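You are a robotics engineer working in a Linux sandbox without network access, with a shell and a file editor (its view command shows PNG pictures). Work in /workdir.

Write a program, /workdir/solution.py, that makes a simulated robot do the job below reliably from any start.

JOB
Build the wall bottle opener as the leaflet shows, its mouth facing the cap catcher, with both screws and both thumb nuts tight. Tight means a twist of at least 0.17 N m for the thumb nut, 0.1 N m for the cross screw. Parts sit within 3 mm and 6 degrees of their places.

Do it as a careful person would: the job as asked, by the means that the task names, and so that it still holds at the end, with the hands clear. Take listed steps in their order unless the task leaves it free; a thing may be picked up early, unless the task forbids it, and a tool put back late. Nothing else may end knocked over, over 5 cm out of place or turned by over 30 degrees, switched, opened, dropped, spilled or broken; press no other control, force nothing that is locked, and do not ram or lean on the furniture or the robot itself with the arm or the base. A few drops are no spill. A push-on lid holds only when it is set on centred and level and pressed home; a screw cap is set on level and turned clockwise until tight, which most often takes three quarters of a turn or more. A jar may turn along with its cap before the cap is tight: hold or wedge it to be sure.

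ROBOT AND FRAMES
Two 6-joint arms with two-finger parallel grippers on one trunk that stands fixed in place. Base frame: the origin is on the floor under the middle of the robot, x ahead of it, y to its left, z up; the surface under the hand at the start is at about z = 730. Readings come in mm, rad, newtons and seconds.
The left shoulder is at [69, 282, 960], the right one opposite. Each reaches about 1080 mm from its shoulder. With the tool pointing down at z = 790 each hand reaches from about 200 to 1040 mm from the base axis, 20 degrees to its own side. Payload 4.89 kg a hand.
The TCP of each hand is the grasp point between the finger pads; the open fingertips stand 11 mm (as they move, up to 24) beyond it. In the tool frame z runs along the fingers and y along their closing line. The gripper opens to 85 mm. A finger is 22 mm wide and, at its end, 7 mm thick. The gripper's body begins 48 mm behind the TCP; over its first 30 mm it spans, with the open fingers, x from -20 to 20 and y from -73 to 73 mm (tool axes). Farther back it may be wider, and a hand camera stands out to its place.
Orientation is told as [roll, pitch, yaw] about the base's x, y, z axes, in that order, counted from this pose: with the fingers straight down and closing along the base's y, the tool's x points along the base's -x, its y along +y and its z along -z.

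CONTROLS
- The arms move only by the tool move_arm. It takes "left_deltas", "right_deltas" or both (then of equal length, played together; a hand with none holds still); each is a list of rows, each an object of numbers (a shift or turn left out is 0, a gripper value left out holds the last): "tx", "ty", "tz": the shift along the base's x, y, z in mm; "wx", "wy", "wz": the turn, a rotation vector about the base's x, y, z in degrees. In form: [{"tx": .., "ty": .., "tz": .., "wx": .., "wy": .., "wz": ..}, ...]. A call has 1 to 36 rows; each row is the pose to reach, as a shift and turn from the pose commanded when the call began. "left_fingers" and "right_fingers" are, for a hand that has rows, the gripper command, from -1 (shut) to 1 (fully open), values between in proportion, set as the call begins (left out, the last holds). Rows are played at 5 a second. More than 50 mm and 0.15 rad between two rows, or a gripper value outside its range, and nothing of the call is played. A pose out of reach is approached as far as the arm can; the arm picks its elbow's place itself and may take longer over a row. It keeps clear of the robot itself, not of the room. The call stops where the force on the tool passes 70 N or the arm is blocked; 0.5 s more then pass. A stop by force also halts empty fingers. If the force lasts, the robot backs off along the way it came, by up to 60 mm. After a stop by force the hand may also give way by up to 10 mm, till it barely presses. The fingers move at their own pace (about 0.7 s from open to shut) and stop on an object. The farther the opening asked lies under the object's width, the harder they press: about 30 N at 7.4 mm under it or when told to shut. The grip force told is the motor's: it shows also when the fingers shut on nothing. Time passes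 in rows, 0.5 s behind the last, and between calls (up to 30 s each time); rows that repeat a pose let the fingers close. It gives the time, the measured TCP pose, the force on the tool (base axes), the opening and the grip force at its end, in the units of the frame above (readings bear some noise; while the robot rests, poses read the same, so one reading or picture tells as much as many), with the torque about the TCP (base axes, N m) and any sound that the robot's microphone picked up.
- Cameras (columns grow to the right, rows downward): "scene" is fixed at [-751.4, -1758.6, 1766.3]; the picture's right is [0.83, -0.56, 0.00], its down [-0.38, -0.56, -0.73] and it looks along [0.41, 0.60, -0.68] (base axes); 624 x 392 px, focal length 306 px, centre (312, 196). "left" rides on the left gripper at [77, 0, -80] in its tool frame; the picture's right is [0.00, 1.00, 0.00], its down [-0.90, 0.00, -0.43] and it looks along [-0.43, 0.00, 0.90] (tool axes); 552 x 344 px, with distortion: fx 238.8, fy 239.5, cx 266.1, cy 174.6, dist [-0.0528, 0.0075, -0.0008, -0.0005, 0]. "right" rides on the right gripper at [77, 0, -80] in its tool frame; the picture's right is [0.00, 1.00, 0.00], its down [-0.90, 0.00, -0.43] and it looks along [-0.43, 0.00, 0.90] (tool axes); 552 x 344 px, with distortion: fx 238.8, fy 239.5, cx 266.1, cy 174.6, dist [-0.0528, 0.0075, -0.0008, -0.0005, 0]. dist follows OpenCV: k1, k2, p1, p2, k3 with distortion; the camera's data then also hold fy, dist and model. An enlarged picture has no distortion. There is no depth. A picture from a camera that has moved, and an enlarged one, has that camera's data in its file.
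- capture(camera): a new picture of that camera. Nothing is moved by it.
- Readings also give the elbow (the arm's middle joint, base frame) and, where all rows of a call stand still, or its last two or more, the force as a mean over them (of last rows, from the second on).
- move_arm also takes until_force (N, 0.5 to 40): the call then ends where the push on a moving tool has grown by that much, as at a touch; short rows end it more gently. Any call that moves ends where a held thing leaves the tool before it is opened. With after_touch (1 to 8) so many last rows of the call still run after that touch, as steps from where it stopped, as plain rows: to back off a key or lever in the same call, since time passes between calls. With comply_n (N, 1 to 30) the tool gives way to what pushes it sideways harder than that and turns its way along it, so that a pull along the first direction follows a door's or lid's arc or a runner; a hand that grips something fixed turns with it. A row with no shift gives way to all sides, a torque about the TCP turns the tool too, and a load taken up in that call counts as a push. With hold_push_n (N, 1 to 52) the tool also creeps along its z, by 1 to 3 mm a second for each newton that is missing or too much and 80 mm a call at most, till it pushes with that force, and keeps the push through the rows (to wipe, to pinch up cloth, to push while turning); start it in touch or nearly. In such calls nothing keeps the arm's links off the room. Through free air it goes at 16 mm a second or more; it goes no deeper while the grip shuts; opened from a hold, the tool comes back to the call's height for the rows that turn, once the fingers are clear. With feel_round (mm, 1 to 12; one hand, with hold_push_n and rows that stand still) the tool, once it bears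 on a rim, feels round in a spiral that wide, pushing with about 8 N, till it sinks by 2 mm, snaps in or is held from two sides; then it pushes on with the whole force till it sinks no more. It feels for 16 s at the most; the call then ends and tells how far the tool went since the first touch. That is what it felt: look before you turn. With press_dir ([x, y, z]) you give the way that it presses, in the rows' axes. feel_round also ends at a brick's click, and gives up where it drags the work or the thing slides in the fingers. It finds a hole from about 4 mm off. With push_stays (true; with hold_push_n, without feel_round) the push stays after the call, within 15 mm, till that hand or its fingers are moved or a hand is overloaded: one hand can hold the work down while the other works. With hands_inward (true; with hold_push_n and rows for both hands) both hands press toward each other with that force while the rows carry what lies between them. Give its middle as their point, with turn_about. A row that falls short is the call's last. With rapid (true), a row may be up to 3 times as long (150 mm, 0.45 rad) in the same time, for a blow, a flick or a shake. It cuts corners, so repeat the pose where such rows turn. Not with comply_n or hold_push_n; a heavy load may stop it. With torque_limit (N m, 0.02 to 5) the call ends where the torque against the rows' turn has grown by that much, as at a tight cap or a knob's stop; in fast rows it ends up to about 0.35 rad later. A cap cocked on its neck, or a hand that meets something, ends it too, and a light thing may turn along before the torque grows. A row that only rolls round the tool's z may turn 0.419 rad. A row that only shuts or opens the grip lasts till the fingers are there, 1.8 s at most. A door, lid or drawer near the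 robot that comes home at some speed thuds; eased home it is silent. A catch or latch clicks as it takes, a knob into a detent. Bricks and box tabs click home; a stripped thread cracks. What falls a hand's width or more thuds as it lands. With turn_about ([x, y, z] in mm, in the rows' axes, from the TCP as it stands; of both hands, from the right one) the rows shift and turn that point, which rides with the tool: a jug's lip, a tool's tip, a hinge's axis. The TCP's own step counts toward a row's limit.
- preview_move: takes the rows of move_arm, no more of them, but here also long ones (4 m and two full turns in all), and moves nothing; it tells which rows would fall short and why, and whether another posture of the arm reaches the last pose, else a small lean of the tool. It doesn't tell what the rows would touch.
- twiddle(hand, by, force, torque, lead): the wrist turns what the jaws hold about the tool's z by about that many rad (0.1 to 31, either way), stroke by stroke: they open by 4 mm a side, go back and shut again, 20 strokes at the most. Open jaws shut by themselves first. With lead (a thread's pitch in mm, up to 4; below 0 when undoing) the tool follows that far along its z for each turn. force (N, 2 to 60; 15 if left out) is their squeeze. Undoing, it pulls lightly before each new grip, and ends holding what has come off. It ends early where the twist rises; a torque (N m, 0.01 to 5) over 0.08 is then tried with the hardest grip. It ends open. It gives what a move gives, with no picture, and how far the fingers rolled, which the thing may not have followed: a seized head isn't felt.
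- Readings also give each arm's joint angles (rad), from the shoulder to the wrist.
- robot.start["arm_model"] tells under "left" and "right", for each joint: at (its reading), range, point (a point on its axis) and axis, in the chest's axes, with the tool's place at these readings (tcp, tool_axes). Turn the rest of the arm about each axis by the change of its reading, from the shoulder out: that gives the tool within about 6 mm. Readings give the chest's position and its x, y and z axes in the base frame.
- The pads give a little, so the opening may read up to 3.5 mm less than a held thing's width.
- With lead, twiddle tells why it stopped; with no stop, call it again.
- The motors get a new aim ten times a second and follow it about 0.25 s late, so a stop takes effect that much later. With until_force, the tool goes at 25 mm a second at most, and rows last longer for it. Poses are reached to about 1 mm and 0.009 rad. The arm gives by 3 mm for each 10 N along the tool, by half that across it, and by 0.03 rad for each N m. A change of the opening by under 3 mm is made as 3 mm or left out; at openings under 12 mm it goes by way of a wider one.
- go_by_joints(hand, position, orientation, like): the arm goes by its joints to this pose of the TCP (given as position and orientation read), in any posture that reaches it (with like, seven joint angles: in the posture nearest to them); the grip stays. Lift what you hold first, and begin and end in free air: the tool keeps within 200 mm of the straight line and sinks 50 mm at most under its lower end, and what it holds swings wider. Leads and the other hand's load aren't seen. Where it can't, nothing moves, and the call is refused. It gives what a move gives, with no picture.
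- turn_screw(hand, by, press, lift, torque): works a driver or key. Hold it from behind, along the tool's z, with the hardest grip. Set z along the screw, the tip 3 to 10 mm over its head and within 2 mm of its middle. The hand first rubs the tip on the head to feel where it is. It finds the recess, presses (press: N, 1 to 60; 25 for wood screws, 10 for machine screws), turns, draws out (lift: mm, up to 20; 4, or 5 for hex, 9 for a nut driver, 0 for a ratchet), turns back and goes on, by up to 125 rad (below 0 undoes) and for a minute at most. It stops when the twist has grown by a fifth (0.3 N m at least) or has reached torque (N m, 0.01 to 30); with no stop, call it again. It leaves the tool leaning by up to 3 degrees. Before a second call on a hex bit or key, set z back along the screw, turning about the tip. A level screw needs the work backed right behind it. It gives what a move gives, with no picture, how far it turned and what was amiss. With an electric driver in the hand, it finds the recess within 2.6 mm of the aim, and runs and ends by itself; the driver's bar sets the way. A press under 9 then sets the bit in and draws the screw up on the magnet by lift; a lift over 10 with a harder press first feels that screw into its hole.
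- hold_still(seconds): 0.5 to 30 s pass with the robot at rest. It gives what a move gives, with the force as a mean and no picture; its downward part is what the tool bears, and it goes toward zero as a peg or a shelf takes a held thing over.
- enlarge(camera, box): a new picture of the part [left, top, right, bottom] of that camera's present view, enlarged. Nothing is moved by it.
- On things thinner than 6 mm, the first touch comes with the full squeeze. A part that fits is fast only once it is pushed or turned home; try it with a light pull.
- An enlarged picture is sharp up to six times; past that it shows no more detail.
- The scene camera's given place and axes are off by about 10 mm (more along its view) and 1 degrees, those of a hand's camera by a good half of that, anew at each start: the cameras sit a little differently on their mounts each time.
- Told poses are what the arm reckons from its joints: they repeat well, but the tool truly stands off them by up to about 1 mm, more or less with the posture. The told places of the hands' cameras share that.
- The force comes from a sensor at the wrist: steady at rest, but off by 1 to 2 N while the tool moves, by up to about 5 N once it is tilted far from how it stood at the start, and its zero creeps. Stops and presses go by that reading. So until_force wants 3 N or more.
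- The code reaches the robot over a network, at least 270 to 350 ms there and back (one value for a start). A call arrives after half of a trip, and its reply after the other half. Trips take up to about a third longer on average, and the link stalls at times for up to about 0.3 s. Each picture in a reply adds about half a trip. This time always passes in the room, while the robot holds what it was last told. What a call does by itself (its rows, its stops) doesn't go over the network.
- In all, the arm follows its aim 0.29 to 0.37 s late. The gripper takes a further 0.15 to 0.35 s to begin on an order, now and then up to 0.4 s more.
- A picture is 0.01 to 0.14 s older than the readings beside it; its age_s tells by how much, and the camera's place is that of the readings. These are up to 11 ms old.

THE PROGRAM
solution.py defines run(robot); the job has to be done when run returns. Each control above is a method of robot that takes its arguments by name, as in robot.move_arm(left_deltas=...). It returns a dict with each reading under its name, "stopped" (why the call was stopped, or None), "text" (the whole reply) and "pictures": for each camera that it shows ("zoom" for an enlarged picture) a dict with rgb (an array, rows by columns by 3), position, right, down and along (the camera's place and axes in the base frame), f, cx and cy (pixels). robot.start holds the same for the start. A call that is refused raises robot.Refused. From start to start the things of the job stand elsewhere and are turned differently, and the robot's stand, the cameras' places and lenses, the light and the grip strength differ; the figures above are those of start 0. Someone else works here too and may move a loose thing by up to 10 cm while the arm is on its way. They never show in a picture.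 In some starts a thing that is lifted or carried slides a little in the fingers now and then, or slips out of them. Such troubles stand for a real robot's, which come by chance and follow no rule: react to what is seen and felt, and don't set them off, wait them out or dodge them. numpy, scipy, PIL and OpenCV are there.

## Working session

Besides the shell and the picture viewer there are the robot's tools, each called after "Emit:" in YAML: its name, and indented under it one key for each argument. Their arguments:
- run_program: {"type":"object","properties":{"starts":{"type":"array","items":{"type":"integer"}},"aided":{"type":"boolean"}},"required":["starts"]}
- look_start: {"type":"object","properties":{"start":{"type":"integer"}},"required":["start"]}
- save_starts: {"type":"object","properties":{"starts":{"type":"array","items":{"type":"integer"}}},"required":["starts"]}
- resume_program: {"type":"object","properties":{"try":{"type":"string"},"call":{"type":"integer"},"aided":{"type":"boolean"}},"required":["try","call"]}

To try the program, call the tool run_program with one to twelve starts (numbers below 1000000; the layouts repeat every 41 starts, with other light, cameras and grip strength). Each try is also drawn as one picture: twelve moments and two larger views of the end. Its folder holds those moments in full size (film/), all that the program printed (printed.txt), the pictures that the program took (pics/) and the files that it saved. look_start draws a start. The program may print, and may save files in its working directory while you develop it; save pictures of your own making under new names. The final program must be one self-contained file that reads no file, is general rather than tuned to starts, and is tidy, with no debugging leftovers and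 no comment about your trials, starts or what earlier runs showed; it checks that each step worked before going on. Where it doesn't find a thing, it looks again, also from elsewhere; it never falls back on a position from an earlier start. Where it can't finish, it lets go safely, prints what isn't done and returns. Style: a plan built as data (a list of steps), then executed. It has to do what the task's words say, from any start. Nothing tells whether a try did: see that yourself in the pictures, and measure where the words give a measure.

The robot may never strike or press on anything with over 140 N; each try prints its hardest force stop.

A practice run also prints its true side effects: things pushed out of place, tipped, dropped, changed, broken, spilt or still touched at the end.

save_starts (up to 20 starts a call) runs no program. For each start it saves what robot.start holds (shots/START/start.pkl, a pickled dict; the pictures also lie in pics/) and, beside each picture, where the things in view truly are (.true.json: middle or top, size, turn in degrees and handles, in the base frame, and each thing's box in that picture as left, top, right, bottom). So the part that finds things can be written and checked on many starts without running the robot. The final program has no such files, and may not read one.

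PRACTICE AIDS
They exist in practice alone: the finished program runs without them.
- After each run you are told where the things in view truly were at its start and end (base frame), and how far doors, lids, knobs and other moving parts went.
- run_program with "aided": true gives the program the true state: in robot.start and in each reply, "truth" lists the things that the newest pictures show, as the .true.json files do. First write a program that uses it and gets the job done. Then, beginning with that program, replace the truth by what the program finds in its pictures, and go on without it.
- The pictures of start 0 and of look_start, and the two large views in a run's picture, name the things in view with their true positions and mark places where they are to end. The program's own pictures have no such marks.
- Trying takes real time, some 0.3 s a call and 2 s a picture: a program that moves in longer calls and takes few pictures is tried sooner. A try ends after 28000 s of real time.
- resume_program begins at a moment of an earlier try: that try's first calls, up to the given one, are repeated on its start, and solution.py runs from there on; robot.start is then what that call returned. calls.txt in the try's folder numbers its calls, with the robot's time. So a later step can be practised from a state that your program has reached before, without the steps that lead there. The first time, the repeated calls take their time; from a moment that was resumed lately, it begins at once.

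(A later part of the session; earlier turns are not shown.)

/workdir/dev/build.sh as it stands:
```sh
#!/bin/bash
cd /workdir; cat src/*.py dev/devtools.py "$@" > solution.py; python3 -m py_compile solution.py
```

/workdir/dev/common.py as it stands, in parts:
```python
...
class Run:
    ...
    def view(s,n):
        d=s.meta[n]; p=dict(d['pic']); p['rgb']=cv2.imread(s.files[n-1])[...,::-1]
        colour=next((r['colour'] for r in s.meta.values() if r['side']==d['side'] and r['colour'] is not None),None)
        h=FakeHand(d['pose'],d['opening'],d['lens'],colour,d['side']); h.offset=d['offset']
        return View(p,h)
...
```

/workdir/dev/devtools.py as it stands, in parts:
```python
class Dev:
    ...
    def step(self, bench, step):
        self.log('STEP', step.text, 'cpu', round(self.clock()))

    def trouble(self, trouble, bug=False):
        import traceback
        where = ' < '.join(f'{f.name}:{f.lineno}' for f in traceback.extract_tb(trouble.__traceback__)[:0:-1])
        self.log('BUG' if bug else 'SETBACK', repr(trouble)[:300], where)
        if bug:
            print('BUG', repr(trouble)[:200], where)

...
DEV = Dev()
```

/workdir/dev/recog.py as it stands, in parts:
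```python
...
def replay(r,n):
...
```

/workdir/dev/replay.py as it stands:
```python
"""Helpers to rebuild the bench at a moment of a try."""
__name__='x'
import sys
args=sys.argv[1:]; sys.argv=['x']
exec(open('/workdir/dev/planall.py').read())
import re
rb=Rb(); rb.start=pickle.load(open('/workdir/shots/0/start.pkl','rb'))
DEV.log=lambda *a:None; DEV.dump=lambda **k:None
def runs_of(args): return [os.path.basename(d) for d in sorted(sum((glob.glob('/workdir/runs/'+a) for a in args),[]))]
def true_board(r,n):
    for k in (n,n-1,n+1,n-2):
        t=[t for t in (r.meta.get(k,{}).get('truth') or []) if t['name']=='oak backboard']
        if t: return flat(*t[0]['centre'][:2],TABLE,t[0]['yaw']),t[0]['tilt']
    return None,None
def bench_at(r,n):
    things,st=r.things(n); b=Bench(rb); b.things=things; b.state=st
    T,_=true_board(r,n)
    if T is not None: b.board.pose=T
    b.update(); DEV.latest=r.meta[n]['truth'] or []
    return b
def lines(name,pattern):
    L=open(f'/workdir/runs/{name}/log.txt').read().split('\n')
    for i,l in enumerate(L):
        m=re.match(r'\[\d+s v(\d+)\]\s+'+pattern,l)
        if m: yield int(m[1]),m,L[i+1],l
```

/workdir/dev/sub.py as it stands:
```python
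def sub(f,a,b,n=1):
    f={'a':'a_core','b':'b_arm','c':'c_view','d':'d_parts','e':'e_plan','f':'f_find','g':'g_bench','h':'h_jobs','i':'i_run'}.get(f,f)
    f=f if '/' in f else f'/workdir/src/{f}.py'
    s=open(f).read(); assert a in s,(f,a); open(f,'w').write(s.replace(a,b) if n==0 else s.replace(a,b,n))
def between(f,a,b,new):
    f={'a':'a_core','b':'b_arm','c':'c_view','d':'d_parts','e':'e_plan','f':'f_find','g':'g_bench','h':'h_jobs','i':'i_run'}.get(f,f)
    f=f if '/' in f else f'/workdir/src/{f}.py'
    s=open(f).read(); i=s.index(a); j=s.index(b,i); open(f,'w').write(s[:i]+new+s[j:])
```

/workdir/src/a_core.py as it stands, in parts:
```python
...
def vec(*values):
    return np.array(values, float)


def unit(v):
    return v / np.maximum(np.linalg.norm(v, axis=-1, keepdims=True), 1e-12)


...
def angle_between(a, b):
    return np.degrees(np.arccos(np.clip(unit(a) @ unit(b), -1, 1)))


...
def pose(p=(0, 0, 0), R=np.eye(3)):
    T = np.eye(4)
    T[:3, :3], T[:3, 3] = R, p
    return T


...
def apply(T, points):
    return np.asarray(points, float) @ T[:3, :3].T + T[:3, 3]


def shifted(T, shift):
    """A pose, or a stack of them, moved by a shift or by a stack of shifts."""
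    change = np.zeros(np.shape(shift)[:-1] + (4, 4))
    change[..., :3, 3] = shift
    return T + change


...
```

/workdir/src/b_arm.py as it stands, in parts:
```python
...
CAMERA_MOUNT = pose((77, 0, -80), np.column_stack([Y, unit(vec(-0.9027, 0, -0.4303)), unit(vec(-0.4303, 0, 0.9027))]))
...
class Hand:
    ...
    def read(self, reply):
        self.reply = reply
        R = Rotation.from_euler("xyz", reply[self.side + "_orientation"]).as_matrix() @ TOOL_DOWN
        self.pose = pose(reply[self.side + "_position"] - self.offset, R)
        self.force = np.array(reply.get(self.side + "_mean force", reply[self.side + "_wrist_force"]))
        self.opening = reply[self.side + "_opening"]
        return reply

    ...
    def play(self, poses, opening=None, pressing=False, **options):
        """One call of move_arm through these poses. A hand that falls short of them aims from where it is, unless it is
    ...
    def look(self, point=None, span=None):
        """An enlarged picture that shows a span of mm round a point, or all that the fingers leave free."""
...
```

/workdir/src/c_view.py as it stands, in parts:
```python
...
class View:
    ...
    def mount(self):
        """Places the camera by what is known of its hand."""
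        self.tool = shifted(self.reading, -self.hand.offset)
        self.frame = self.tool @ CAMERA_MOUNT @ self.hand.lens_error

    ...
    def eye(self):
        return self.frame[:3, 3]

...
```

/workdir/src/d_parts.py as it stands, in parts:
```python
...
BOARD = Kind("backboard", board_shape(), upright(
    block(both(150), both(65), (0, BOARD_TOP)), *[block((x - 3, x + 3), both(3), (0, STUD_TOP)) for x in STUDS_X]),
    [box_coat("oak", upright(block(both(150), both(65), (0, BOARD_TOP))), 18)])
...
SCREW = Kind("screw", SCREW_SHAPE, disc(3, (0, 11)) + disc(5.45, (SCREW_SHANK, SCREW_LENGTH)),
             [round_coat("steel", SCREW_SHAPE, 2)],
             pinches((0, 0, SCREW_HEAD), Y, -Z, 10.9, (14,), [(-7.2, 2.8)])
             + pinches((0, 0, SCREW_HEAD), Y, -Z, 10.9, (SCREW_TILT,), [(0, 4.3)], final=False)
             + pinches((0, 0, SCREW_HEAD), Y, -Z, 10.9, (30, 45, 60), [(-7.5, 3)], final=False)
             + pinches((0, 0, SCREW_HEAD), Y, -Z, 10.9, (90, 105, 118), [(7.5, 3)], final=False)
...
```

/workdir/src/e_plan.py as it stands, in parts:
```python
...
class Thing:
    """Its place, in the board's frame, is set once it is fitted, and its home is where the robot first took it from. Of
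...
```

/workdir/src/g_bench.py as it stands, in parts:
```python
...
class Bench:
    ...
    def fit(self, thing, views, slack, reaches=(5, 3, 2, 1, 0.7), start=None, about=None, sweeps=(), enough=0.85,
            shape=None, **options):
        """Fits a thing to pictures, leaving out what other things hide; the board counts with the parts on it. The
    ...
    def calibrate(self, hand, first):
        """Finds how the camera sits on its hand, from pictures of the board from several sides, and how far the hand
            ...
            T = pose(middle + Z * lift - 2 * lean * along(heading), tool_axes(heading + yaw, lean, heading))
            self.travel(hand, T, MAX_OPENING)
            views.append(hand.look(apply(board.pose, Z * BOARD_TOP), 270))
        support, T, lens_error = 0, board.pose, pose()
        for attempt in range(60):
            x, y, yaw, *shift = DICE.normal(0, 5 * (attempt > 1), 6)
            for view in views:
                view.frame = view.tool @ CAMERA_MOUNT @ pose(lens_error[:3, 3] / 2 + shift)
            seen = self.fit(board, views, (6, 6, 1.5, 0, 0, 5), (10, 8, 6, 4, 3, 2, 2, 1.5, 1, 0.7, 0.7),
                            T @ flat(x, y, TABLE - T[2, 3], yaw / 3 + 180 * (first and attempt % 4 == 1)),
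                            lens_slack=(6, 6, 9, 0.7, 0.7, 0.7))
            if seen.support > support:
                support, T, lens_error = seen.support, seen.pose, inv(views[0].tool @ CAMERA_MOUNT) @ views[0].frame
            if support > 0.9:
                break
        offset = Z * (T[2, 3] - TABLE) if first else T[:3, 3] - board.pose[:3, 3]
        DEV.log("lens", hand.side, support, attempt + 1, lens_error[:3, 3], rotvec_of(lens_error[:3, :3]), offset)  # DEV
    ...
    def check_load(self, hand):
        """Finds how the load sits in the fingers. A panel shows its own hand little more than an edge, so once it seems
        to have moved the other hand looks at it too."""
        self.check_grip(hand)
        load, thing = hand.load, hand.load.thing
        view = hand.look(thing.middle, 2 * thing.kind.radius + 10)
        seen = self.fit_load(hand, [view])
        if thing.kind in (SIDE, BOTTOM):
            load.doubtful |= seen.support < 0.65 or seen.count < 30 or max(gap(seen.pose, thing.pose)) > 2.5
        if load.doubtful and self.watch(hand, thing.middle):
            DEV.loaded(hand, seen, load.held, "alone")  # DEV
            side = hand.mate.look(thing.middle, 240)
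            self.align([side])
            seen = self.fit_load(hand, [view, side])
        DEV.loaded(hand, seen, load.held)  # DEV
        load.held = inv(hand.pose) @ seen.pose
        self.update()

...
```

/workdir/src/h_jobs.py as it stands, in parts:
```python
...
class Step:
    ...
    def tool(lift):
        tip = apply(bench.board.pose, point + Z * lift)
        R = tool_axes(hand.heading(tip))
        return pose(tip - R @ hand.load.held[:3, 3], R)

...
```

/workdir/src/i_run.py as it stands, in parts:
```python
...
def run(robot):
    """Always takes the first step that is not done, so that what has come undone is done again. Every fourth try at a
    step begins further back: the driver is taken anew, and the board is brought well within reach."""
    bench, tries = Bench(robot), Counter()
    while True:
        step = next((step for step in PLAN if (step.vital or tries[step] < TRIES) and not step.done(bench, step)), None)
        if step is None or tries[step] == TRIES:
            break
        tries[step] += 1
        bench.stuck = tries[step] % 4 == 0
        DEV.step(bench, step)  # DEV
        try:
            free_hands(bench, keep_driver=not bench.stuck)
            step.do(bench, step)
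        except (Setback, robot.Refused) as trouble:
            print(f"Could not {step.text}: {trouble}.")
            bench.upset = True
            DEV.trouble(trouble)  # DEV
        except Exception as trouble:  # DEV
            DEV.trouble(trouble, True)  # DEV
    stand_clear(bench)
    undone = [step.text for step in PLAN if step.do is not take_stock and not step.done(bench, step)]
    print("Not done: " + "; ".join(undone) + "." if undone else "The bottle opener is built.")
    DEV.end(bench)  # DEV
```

```bash
cd /workdir && grep -n "def call" -A12 dev/devtools.py; python3 - <<'E'
exec(open('/workdir/dev/replay.py').read())
r=Run('030_start154')
for n in range(131,142):
    m=r.meta[n]; print(n,m['side'],m['pose'][:3,3].round(1),m['pose'][:3,2].round(2),m['pose'][:3,1].round(2))
things,st=r.things(134); print(things[0].pose.round(2))
E
grep -n "SHORT\|CALL" runs/030_start154/log.txt | head; sed -n 1,60p src/b_arm.py
```

```text
21:    def call(self, hand, options, reply):
22-        self.t = reply['time']
23-        sound = [l for l in reply['text'].split('\n') if 'sound' in l or 'heard' in l or 'microphone' in l]
24-        if reply['stopped'] and ('until_force' not in options or 'left the tool' in reply['stopped']) or sound:
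25-            self.log('CALL', hand.side, {k: v for k, v in options.items() if 'deltas' not in k}, reply['stopped'], sound, 'at', hand.pose[:3, 3])
26-
27-    def short(self, hand, path):
28-        T = path[-1]
29-        middle, ahead, link = hand.wrist(T)
30-        rows = [dict(zip(("tx", "ty", "tz", "wx", "wy", "wz"), map(float, np.r_[T[:3, 3] - hand.aim[:3, 3], rotvec_of(T[:3, :3] @ hand.aim[:3, :3].T)])))]
31-        self.log('SHORT', hand.side, 'goal', T[:3, 3], T[:3, 2], 'at', hand.pose[:3, 3], 'force', hand.force, 'wrist', middle, 'joints', np.array(hand.reply.get(hand.side + '_joint angles', [])),
32-                 hand.robot.preview_move(**{hand.side + '_deltas': rows})['text'][:200])
33-
131 left [ 689.9 -192.5  810.6] [ 0. -0. -1.] [0.51 0.86 0.  ]
132 left [815.1 -24.  870.8] [ 0.22  0.04 -0.97] [ 0.97 -0.02  0.22]
133 left [815.1 -24.  870.8] [ 0.22  0.04 -0.97] [ 0.97 -0.02  0.22]
134 right [ 618.5  -63.9 1066.3] [ 0.42  0.08 -0.91] [-0.2   0.98 -0.01]
135 left [815.5 -23.7 869.4] [ 0.22  0.04 -0.97] [ 0.97 -0.02  0.22]
136 left [815.5 -23.7 869.4] [ 0.22  0.04 -0.97] [ 0.97 -0.02  0.22]
137 right [ 618.5  -63.9 1066.3] [ 0.42  0.08 -0.91] [-0.2   0.98 -0.01]
138 left [815.5 -23.7 869.5] [ 0.22  0.04 -0.97] [ 0.97 -0.02  0.22]
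139 left [815.5 -23.7 869.5] [ 0.22  0.04 -0.97] [ 0.97 -0.02  0.22]
140 right [ 618.5  -63.9 1066.3] [ 0.42  0.08 -0.91] [-0.2   0.98 -0.01]
141 left [815.5 -23.8 869.5] [ 0.22  0.04 -0.97] [ 0.97 -0.02  0.22]
[[ -0.01   1.     0.   774.19]
 [ -1.    -0.01   0.    69.02]
 [  0.     0.     1.   730.07]
 [  0.     0.     0.     1.  ]]
29:[136s v26] CALL left {} stopped in row 1 (left hand): the held thing left the tool; the commanded pose is now the measured one [] at [523.48  99.82 790.7 ]
286:[1810s v224] CALL right {} stopped in row 6 (right hand): the held thing left the tool; the commanded pose is now the measured one [] at [677.   -24.3  857.23]


# ---------------------------------------------------------------------------------------------------------------------
# Arms
# ---------------------------------------------------------------------------------------------------------------------

UPPER_ARM, FOREARM, WRIST_SIDE, WRIST_LINK, WRIST_TO_TCP = 425.0, 392.0, 134.0, 100.0, 242.0
MAX_OPENING = 85.0
CAMERA_MOUNT = pose((77, 0, -80), np.column_stack([Y, unit(vec(-0.9027, 0, -0.4303)), unit(vec(-0.4303, 0, 0.9027))]))


def fingertip(opening):
    """How far the fingertips stand beyond the TCP."""
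    return np.interp(opening, [0, 12, 25, 42, 64, 85], [24.3, 24.2, 23.5, 21.6, 17.4, 11.0])


class Hand:
    """One arm with its gripper and camera."""

    def __init__(self, robot, side):
        self.robot, self.side = robot, side
        self.sign = 1 if side == "left" else -1
        self.base = np.array(robot.start["chest position"]) + robot.start["arm_model"][side]["point"][0]
        self.lens_error, self.offset, self.table_colour = np.eye(4), np.zeros(3), None
        self.load, self.mate = None, None
        self.read(robot.start)
        self.aim = self.pose

    def read(self, reply):
        self.reply = reply
        R = Rotation.from_euler("xyz", reply[self.side + "_orientation"]).as_matrix() @ TOOL_DOWN
        self.pose = pose(reply[self.side + "_position"] - self.offset, R)
        self.force = np.array(reply.get(self.side + "_mean force", reply[self.side + "_wrist_force"]))
        self.opening = reply[self.side + "_opening"]
        return reply

    @property
    def pads(self):
        """The tool's axes at the point where the fingers pinch their load."""
        return self.pose @ pose(Z * (fingertip(self.load.grip.width) - 6))

    def wrist(self, T):
        """For tool poses: the wrist's middle, the way that the arm heads, and the link that leads to the wrist."""
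        middle = T[..., :3, 3] - WRIST_TO_TCP * T[..., :3, 2]
        x, y, _ = np.moveaxis(middle - self.base, -1, 0)
        heading = np.arctan2(y, x) + self.sign * np.arcsin(WRIST_SIDE / np.maximum(np.hypot(x, y), WRIST_SIDE))
        ahead = np.stack([np.cos(heading), np.sin(heading), 0 * heading], -1)
        return middle, ahead, unit(np.cross(T[..., :3, 2], np.cross(Z, ahead)))

    def roll(self, T):
        link = self.wrist(T)[2]
        return np.degrees(np.arctan2(-dot(T[..., :3, 1], link), -dot(T[..., :3, 0], link)))

    def heading(self, point):
        """The yaw at which the wrist is not rolled, with the fingers down at a point."""
        return heading_of(self.wrist(pose(point, TOOL_DOWN))[1])

    def reaches(self, T, spare=0.0):
        """Whether the joints allow a pose, with the hand clear of its own forearm, the trunk and the other arm."""
        middle, ahead, link = self.wrist(T)
```

```bash
cd /workdir && cat > dev/toff.py <<'E'
exec(open('/workdir/dev/replay.py').read())
rows=[]
for name in runs_of(args):
    r=Run(name)
    for n,m,_,l in lines(name,r'last look screw support ([\d.]+) \d+ moved \[(.*?)\]'):
        d=r.meta[n]; z=d['pose'][:3,2]; lean=angle_between(z,-Z)
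        if lean>50 and float(m[1])>0.45:
            mv=np.array(m[2].split(),float); h=unit(z*vec(1,1,0))
            rows.append((d['offset'][2],mv@h,d['pose'][:3,0][2]))
a=np.array(rows); a=a[a[:,0].argsort()]
for lo,hi in ((-3,-0.8),(-0.8,-0.3),(-0.3,0.1),(0.1,0.5),(0.5,1),(1,1.5),(1.5,3)):
    s=a[(a[:,0]>=lo)&(a[:,0]<hi)]
    if len(s): print(lo,hi,len(s),'off',s[:,0].mean().round(2),'shift',s[:,1].mean().round(2),'sd',s[:,1].std().round(2),'xz',np.unique(s[:,2].round(1)))
E
python3 dev/toff.py '02[5-9]*' '030*'
```

```text
Traceback (most recent call last):
  File "/workdir/dev/toff.py", line 9, in <module>
    rows.append((d['offset'][2],mv@h,d['pose'][:3,0][2]))
                                ~~^~
ValueError: matmul: Input operand 1 has a mismatch in its core dimension 0, with gufunc signature (n?,k),(k,m?)->(n?,m?) (size 3 is different from 1)
```

```bash
cd /workdir && sed -i 's/float(m\[1\])>0.45/float(m[2])>0.45/; s/m\[2\].split()/m[3].split()/' dev/toff.py && python3 dev/toff.py '02[5-9]*' '030*'
```

```text
-3 -0.8 11 off -1.17 shift 0.84 sd 0.68 xz [0.9]
-0.8 -0.3 23 off -0.47 shift 0.39 sd 0.51 xz [0.9]
-0.3 0.1 28 off -0.11 shift 0.05 sd 0.43 xz [0.9]
0.1 0.5 49 off 0.25 shift -0.17 sd 0.53 xz [0.9]
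0.5 1 26 off 0.68 shift -0.48 sd 0.42 xz [0.9]
1 1.5 9 off 1.15 shift -0.86 sd 0.53 xz [0.9]
1.5 3 9 off 1.85 shift -1.77 sd 0.51 xz [0.9]
```

```bash
cd /workdir && cat dev/tcal.py; cat > dev/toff2.py <<'E'
exec(open('/workdir/dev/replay.py').read())
out={}
for name in runs_of(args):
    r=Run(name); things,st=r.things(23)
    looks=[(n,r.meta[n]) for n,m,_,l in lines(name,r'last look screw support ([\d.]+) \d+ moved \[(.*?)\]') if angle_between(r.meta[n]['pose'][:3,2],-Z)>50 and float(m[2])>0.45]
    for n,d in looks[:2]:
        side=d['side']; first=13 if side=='right' else 17
        if r.meta[first]['side']!=side or r.meta[n-1]['side']!=side: continue
        txt=''
        for sz in (1.5,0.15,0.08,0):
            b=Bench(rb); b.things=[Thing(BOARD,things[0].pose.copy())]
            views=[r.view(k) for k in range(first,first+4)]
            for v in views: v.hand.lens_error=d['lens']; v.mount()
            T=shifted(things[0].pose,d['offset']*vec(1,1,0))
            for v in views: v.frame=v.frame@pose(-CAMERA_MOUNT[:3,:3].T@Z*0)
            seen=b.fit(b.board,views,(6,6,sz,0,0,5),(4,3,2,2,1.5,1,0.7,0.7),T,lens_slack=(6,6,9,.7,.7,.7))
            lens=inv(views[0].tool@CAMERA_MOUNT)@views[0].frame; off=seen.pose[:3,3]-things[0].pose[:3,3]
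            vs=[r.view(k) for k in (n-2,n-1,n)]
            for v in vs: v.hand.lens_error,v.hand.offset=lens,off; v.mount()
            s=Thing(SCREW,r.get('best',n-1)[0]['pose']); b.things=[s]
            A=b.fit(s,vs[:2],(3,3,0,0,0,5),(2.5,1.5,1,.6)); B=b.fit(s,vs[2:],(3,3,0,0,0,5),(4,2.5,1.5,1,.6),A.pose)
            sh=(apply(B.pose,SCREW.middle)-apply(A.pose,SCREW.middle))@unit(d['pose'][:3,2]*vec(1,1,0))
            out.setdefault(sz,[]).append((off[2],sh,seen.support,A.support))
for sz,a in out.items():
    a=np.array(a); print(sz,len(a),'off rms',np.sqrt((a[:,0]**2).mean()).round(2),'shift mean',a[:,1].mean().round(2),'sd',a[:,1].std().round(2),'max',np.abs(a[:,1]).max().round(2),'support',a[:,2].mean().round(3),a[:,2].min().round(2),a[:,3].mean().round(3))
E
(python3 dev/toff2.py '02[67]*' '030*' > /tmp/l1.txt 2>&1 & python3 dev/toff2.py '02[589]*' > /tmp/l2.txt 2>&1; wait); cat /tmp/l1.txt /tmp/l2.txt
```

```text
exec(open('/workdir/dev/replay.py').read())
def attempt(b,views,start,first,mode,rng):
    board=b.board; results=[]
    def go(T,lens,reaches=(10, 8, 6, 4, 3, 2, 2, 1.5, 1, 0.7, 0.7)):
        for v in views: v.frame=v.tool@CAMERA_MOUNT@lens
        seen=b.fit(board,views,(6,6,1.5,0,0,5),reaches,T,lens_slack=(6,6,9,.7,.7,.7))
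        results.append((seen.support,seen.pose,inv(views[0].tool@CAMERA_MOUNT)@views[0].frame))
    for k in range(40):
        s=5*(k>1)
        if mode=='around start': go(start@flat(*rng.normal(0,s,2),0,180*(k%2)*first),pose(rng.normal(0,s,3)))
        if mode=='hop':
            _,T,L=max(results,key=lambda r:r[0]) if k>1 else (0,start,pose())
            T=shifted(T,Z*(TABLE-T[2,3]))
            go(T@flat(*rng.normal(0,s,2),0,180*(k==1 or k%5==4)*first+rng.normal(0,s/3)),pose(L[:3,3]/2+rng.normal(0,s,3)))
        if results[-1][0]>.88: break
    return len(results),round(max(r[0] for r in results),2)
for name in runs_of(args):
    r=Run(name)
    for n,m,nxt,l in lines(name,r'lens (\w+) (\S+) (\d+)'):
        if int(m[4])<3: continue
        views=[r.view(k) for k in range(n-3,n+1)]
        for v in views: v.hand.lens_error=np.eye(4); v.mount()
        start=[x for x in r.get('fit',n) if x['kind']=='backboard'][0]['start']
        b=Bench(rb); b.things=[Thing(BOARD,start)]
        t0=time.time(); print(name,n,m[2],m[3],m[4],*[(mode,[attempt(b,views,start,m[2]=='right',mode,np.random.default_rng(s)) for s in range(2)]) for mode in ('around start','hop')],round(time.time()-t0),flush=True)
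1.5 41 off rms 0.6 shift mean -0.2 sd 0.62 max 1.5 support 0.968 0.91 0.607
0.15 41 off rms 0.11 shift mean 0.03 sd 0.45 max 0.9 support 0.968 0.9 0.593
0.08 41 off rms 0.03 shift mean 0.07 sd 0.48 max 0.93 support 0.968 0.9 0.591
0 41 off rms 0.0 shift mean 0.09 sd 0.5 max 0.98 support 0.968 0.9 0.59
1.5 59 off rms 0.69 shift mean -0.22 sd 0.66 max 1.98 support 0.968 0.91 0.576
0.15 59 off rms 0.12 shift mean -0.09 sd 0.5 max 1.34 support 0.968 0.92 0.575
0.08 59 off rms 0.04 shift mean -0.06 sd 0.54 max 1.45 support 0.968 0.92 0.575
0 59 off rms 0.0 shift mean -0.06 sd 0.57 max 1.52 support 0.968 0.92 0.572
```

```bash
cd /workdir && python3 - <<'E'
exec(open('/workdir/dev/sub.py').read())
sub('g','seen = self.fit(board, views, (6, 6, 1.5, 0, 0, 5), (10,','seen = self.fit(board, views, (6, 6, 0.2, 0, 0, 5), (10,')
sub('g','''        to have moved the other hand looks at it too."""''','''        to have moved the other hand looks at it too, and then draws back out of the way."""''')
sub('g','''            side = hand.mate.look(thing.middle, 240)
''','''            watcher = hand.mate
            side = watcher.look(thing.middle, 240)
            watcher.play(watcher.between(watcher.aim, watcher.aim @ pose(-Z * 90)))
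''')
sub('i','''        except (Setback, robot.Refused) as trouble:
            print(f"Could not {step.text}: {trouble}.")
            bench.upset = True
            DEV.trouble(trouble)  # DEV
        except Exception as trouble:  # DEV
            DEV.trouble(trouble, True)  # DEV
''','''        except Exception as trouble:
            print(f"Could not {step.text}: {trouble}.")
            bench.upset = True
            DEV.trouble(trouble, not isinstance(trouble, (Setback, robot.Refused)))  # DEV
''')
sub('i','''    """Always takes the first step that is not done, so that what has come undone is done again. Every fourth try at a
    step begins further back: the driver is taken anew, and the board is brought well within reach."""''','''    """Always takes the first step that is not done, so that what has come undone is done again. Whatever goes wrong in
    a step only costs a try, and every fourth try begins further back: the driver is taken anew, and the board is
    brought well within reach."""''')
E
dev/build.sh; python3 dev/names.py | grep -v "unused local"; for f in src/*.py; do awk 'length>120 && !/# DEV$/ {print FILENAME":"NR}' $f; done; grep -n "def trouble" -A8 dev/devtools.py; cat > dev/tcal2.py <<'E'
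exec(open('/workdir/dev/replay.py').read())
for name in runs_of(args):
    r=Run(name); b=Bench(rb); res=[]
    start=[x for x in r.get('fit',16) if x['kind']=='backboard'][0]['start']
    b.things=[Thing(BOARD,start)]; b.travel=lambda *a:None
    DEV.log=lambda *a:res.append((round(a[2],2),a[3],a[6].round(1)))
    for hand,first in ((b.hands[1],13),(b.hands[0],17)):
        vs=[r.view(k) for k in range(first,first+4)]
        for v in vs: v.hand.lens_error=np.eye(4); v.hand.offset=np.zeros(3); v.mount()
        hand.look=lambda *a,it=iter(vs):next(it)
        try: b.calibrate(hand,first==13)
        except Setback as e: res.append(e)
    print(name,res,flush=True)
E
(python3 dev/tcal2.py '028*' '027*' > /tmp/l1.txt 2>&1 & python3 dev/tcal2.py '029*' '030*' > /tmp/l2.txt 2>&1; wait); cat /tmp/l1.txt /tmp/l2.txt | sed -E 's/array//g; s/ +/ /g' | awk '{gsub(/[][(),]/,""); printf "%s:%s/%s/%s,%s/%s/%s  ", substr($1,10),$2,$3,$6,$7,$8,$NF}'
```

```text
unused globals ['SIDE_X', 'run']
unused methods []
unread attrs ['calls']
unknown attrs ['NAMES']
long lines 21
108:    def trouble(self, trouble, bug=False):
109-        import traceback
110-        where = ' < '.join(f'{f.name}:{f.lineno}' for f in traceback.extract_tb(trouble.__traceback__)[:0:-1])
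111-        self.log('BUG' if bug else 'SETBACK', repr(trouble)[:300], where)
112-        if bug:
113-            print('BUG', repr(trouble)[:200], where)
114-
115-    def end(self, bench):
116-        self.log('END', 'cpu', round(self.clock()))
102:0.98/1/-0.3,0.96/6/0.2  108:0.97/2/0.1,0.93/1/0.1  111:0.98/1/0.2,0.95/1/0.2  113:0.98/8/0.5,0.96/1/0.3  115:0.98/28/-0.1,0.98/1/0.3  117:0.98/1/-0.1,0.98/1/0.2  118:0.98/1/0.1,0.93/2/0.1  119:0.97/1/-0.1,0.98/1/-0.  120:0.95/1/0.3,0.9/1/-0.2  122:0.95/1/-0.,0.97/1/-0.2  88:0.97/3/-0.1,0.97/1/-0.3  99:0.97/1/0.1,0.94/1/0.  130:0.97/1/-0.1,0.98/1/0.4  131:0.98/1/0.1,0.97/1/0.3  132:0.97/2/0.,0.93/1/0.  133:0.97/2/-0.1,0.97/1/0.1  134:0.97/9/0.1,0.98/1/-0.  135:0.96/1/-0.,0.97/1/0.3  136:0.98/1/0.,0.97/1/-0.1  137:0.96/1/0.,0.96/1/0.2  138:0.97/1/0.1,0.95/1/0.2  139:0.95/1/0.1,0.98/1/0.2  140:0.95/1/0.3,0.98/1/-0.1  141:0.96/1/0.,0.95/1/0.2  132:0.97/5/0.1,0.94/1/0.  140:0.98/4/-0.2,0.98/1/0.1  142:0.97/1/0.2,0.97/1/0.4  143:0.98/1/0.,0.9/1/-0.  144:0.96/4/0.3,0.98/12/0.1  145:0.98/4/-0.4,0.97/1/0.3  146:0.97/7/0.1,0.97/1/0.  147:0.95/1/0.,0.94/1/0.2  148:0.97/1/0.2,0.96/1/-0.1  149:0.97/7/0.2,0.92/1/0.1  150:0.96/1/-0.3,0.96/1/0.1  151:0.95/1/-0.1,0.98/1/-0.1  145:0.98/19/0.,0.97/1/0.1  149:0.97/7/-0.1,0.93/1/0.2  152:0.97/4/0.2,0.96/1/-0.1  153:0.9/1/0.2,0.98/1/0.1  154:0.96/1/0.,0.98/1/-0.1  155:0.98/10/0.3,0.96/1/-0.2  156:0.98/1/0.4,0.97/10/0.1  157:0.97/1/0.1,0.97/1/0.  158:0.98/1/-0.2,0.98/1/0.  159:0.98/1/0.2,0.97/2/-0.2  160:0.96/1/0.,0.93/1/0.4  161:0.51/60/0.2,Setback'the/board/seen'  
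```

```bash
cd /workdir && grep -n "def calibrate" -A75 src/g_bench.py | head -150; grep " lens " runs/030_start161/log.txt; cat dev/tcal2.py
```

```text
344:    def calibrate(self, hand, first):
345-        """Finds how the camera sits on its hand, from pictures of the board from several sides, and how far the hand
346-        stands off from the table's height or from where the first hand has seen the board."""
347-        board = self.board
348-        middle = board.middle * vec(1, 1, 0) + Z * (TABLE + 150)
349-        while not hand.reaches(pose(middle + Z * 90, tool_axes(hand.heading(middle))), 10):
350-            middle += 10 * unit((hand.base - middle) * vec(1, 1, 0))
351-        heading, views = hand.heading(middle), []
352-        for lift, yaw, lean in ((90, 0, 0), (0, -110, 0), (0, 0, 22), (0, 110, 0)):
353-            T = pose(middle + Z * lift - 2 * lean * along(heading), tool_axes(heading + yaw, lean, heading))
354-            self.travel(hand, T, MAX_OPENING)
355-            views.append(hand.look(apply(board.pose, Z * BOARD_TOP), 270))
356-        support, T, lens_error = 0, board.pose, pose()
357-        for attempt in range(60):
358-            x, y, yaw, *shift = DICE.normal(0, 5 * (attempt > 1), 6)
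359-            for view in views:
360-                view.frame = view.tool @ CAMERA_MOUNT @ pose(lens_error[:3, 3] / 2 + shift)
361-            seen = self.fit(board, views, (6, 6, 0.2, 0, 0, 5), (10, 8, 6, 4, 3, 2, 2, 1.5, 1, 0.7, 0.7),
362-                            T @ flat(x, y, TABLE - T[2, 3], yaw / 3 + 180 * (first and attempt % 4 == 1)),
363-                            lens_slack=(6, 6, 9, 0.7, 0.7, 0.7))
364-            if seen.support > support:
365-                support, T, lens_error = seen.support, seen.pose, inv(views[0].tool @ CAMERA_MOUNT) @ views[0].frame
366-            if support > 0.9:
367-                break
368-        offset = Z * (T[2, 3] - TABLE) if first else T[:3, 3] - board.pose[:3, 3]
369-        DEV.log("lens", hand.side, support, attempt + 1, lens_error[:3, 3], rotvec_of(lens_error[:3, :3]), offset)  # DEV
370-        if support < 0.8 or np.linalg.norm(offset) > 6:
371-            raise Setback("the board is not where it was seen")
372-        hand.lens_error, hand.offset = lens_error, hand.offset + offset
373-        hand.pose, hand.aim, board.pose = shifted(hand.pose, -offset), shifted(hand.aim, -offset), shifted(T, -offset)
374-
375-    # Taking and putting down
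376-
377-    def free_spots(self, kind, count=2):
378-        """Places on the table that both hands reach and that have the most room round them."""
379-        room = cv2.distanceTransform((self.relief().heights <= TABLE).astype(np.uint8), cv2.DIST_L2, 3)
380-        spots = [(room[tuple((vec(x, y) - MAP_CORNER).astype(int))], vec(x, y))
381-                 for x in range(500, 801, 20) for y in range(-340, 341, 20)]
382-        chosen = []
383-        for _, p in sorted(spots, key=lambda s: 0.1 * np.linalg.norm(s[1] - (600, 0)) - min(s[0], kind.radius + 100)):
384-            if len(chosen) < count and all(np.linalg.norm(p - q) > 160 for q in chosen):
385-                chosen.append(p)
386-        return chosen
387-
388-    def stops(self, kind):
389-        """Poses in which a thing can be let go on the table, each with the pose in which it then lies."""
390-        stops = []
391-        for spot in self.free_spots(kind):
392-            for tilt, rest in [(rest, rest) for rest in kind.rests] + [(tilt, kind.rests[0]) for tilt in kind.topples]:
393-                for heading in [0] if kind.spins(tilt) else range(0, 360, 45):
394-                    T = kind.lying(turn(Z * heading) @ turn(tilt), *spot)
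395-                    stops.append((T, T if tilt is rest else kind.lying(turn(Z * heading) @ turn(rest), *spot)))
396-        relief = self.relief()
397-        return [stop for stop in stops if relief.at(apply(stop[0], kind.skin), 8).max() <= TABLE] or stops
398-
399-    def take(self, hand, thing, grip, tool):
400-        """Picks a thing up with the tool at this pose, after a last look at it from just above."""
401-        kind, relief, way = thing.kind, self.relief(thing), way_in(tool)
402-        heights = np.arange(25, 200, 3)
403-        lifts = self.lift_for(hand, shifted(tool, -np.outer(heights, way)), self.relief(), MAX_OPENING)
404-        height = heights[np.argmax(lifts <= 0)]
405-        self.shunned.append(tool)
406-        self.travel(hand, shifted(tool, -way * height), MAX_OPENING)
407-        view = hand.look(thing.middle, 2 * kind.radius + 16)
408-        seen = self.fit(thing, [view], (3, 3, 0.2, 0, 0, 5), (4, 2.5, 1.5, 1, 0.6))
409-        DEV.seen("last look", thing, seen)  # DEV
410-        if seen.count > 15 and seen.support < 0.3 or np.linalg.norm(apply(seen.pose, kind.middle) - thing.middle) > 5:
411-            raise Setback(f"the {kind.name} is not where it was seen")
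412-        change = shifted(seen.pose, Z * (thing.pose[2, 3] - seen.pose[2, 3])) @ inv(thing.pose)
413-        thing.pose, tool = change @ thing.pose, change @ tool
414-        opening = next((span for span in (grip.width + 14, grip.width + 10)
415-                        if relief.room(hand, tool[None], grip.width, span, margin=3)[0] > 0), grip.width + 6)
416-        above = shifted(tool, -way * height)
417-        hand.follow(hand.between(hand.aim, above) + [above] * 3, opening)
418-        empty = hand.force
419-        hand.settle(shifted(tool, -way * (height - 10)))
[58s v16] lens right 0.97 48 [ 3.51 -2.59  6.23] [ 0.49  0.32 -0.49] [0.   0.   1.02]
[93s v20] lens left 0.98 1 [ 0.23 -0.78 -1.31] [0.66 0.51 0.07] [ 0.47 -0.47 -0.36]
exec(open('/workdir/dev/replay.py').read())
for name in runs_of(args):
    r=Run(name); b=Bench(rb); res=[]
    start=[x for x in r.get('fit',16) if x['kind']=='backboard'][0]['start']
    b.things=[Thing(BOARD,start)]; b.travel=lambda *a:None
    DEV.log=lambda *a:res.append((round(a[2],2),a[3],a[6].round(1)))
    for hand,first in ((b.hands[1],13),(b.hands[0],17)):
        vs=[r.view(k) for k in range(first,first+4)]
        for v in vs: v.hand.lens_error=np.eye(4); v.hand.offset=np.zeros(3); v.mount()
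        hand.look=lambda *a,it=iter(vs):next(it)
        try: b.calibrate(hand,first==13)
        except Setback as e: res.append(e)
    print(name,res,flush=True)
```

```bash
cd /workdir && diff -r old/src_ctx11a src; wc -l src/*.py
```

```text
diff -r old/src_ctx11a/g_bench.py src/g_bench.py
361c361
<             seen = self.fit(board, views, (6, 6, 1.5, 0, 0, 5), (10, 8, 6, 4, 3, 2, 2, 1.5, 1, 0.7, 0.7),
---
>             seen = self.fit(board, views, (6, 6, 0.2, 0, 0, 5), (10, 8, 6, 4, 3, 2, 2, 1.5, 1, 0.7, 0.7),
474c474
<         to have moved the other hand looks at it too."""
---
>         to have moved the other hand looks at it too, and then draws back out of the way."""
483c483,485
<             side = hand.mate.look(thing.middle, 240)
---
>             watcher = hand.mate
>             side = watcher.look(thing.middle, 240)
>             watcher.play(watcher.between(watcher.aim, watcher.aim @ pose(-Z * 90)))
diff -r old/src_ctx11a/i_run.py src/i_run.py
59,60c59,61
<     """Always takes the first step that is not done, so that what has come undone is done again. Every fourth try at a
<     step begins further back: the driver is taken anew, and the board is brought well within reach."""
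---
>     """Always takes the first step that is not done, so that what has come undone is done again. Whatever goes wrong in
>     a step only costs a try, and every fourth try begins further back: the driver is taken anew, and the board is
>     brought well within reach."""
72c73
<         except (Setback, robot.Refused) as trouble:
---
>         except Exception as trouble:
75,77c76
<             DEV.trouble(trouble)  # DEV
<         except Exception as trouble:  # DEV
<             DEV.trouble(trouble, True)  # DEV
---
>             DEV.trouble(trouble, not isinstance(trouble, (Setback, robot.Refused)))  # DEV
   100 src/a_core.py
   176 src/b_arm.py
   335 src/c_view.py
   302 src/d_parts.py
   185 src/e_plan.py
   127 src/f_find.py
   656 src/g_bench.py
   496 src/h_jobs.py
    80 src/i_run.py
  2457 total
```

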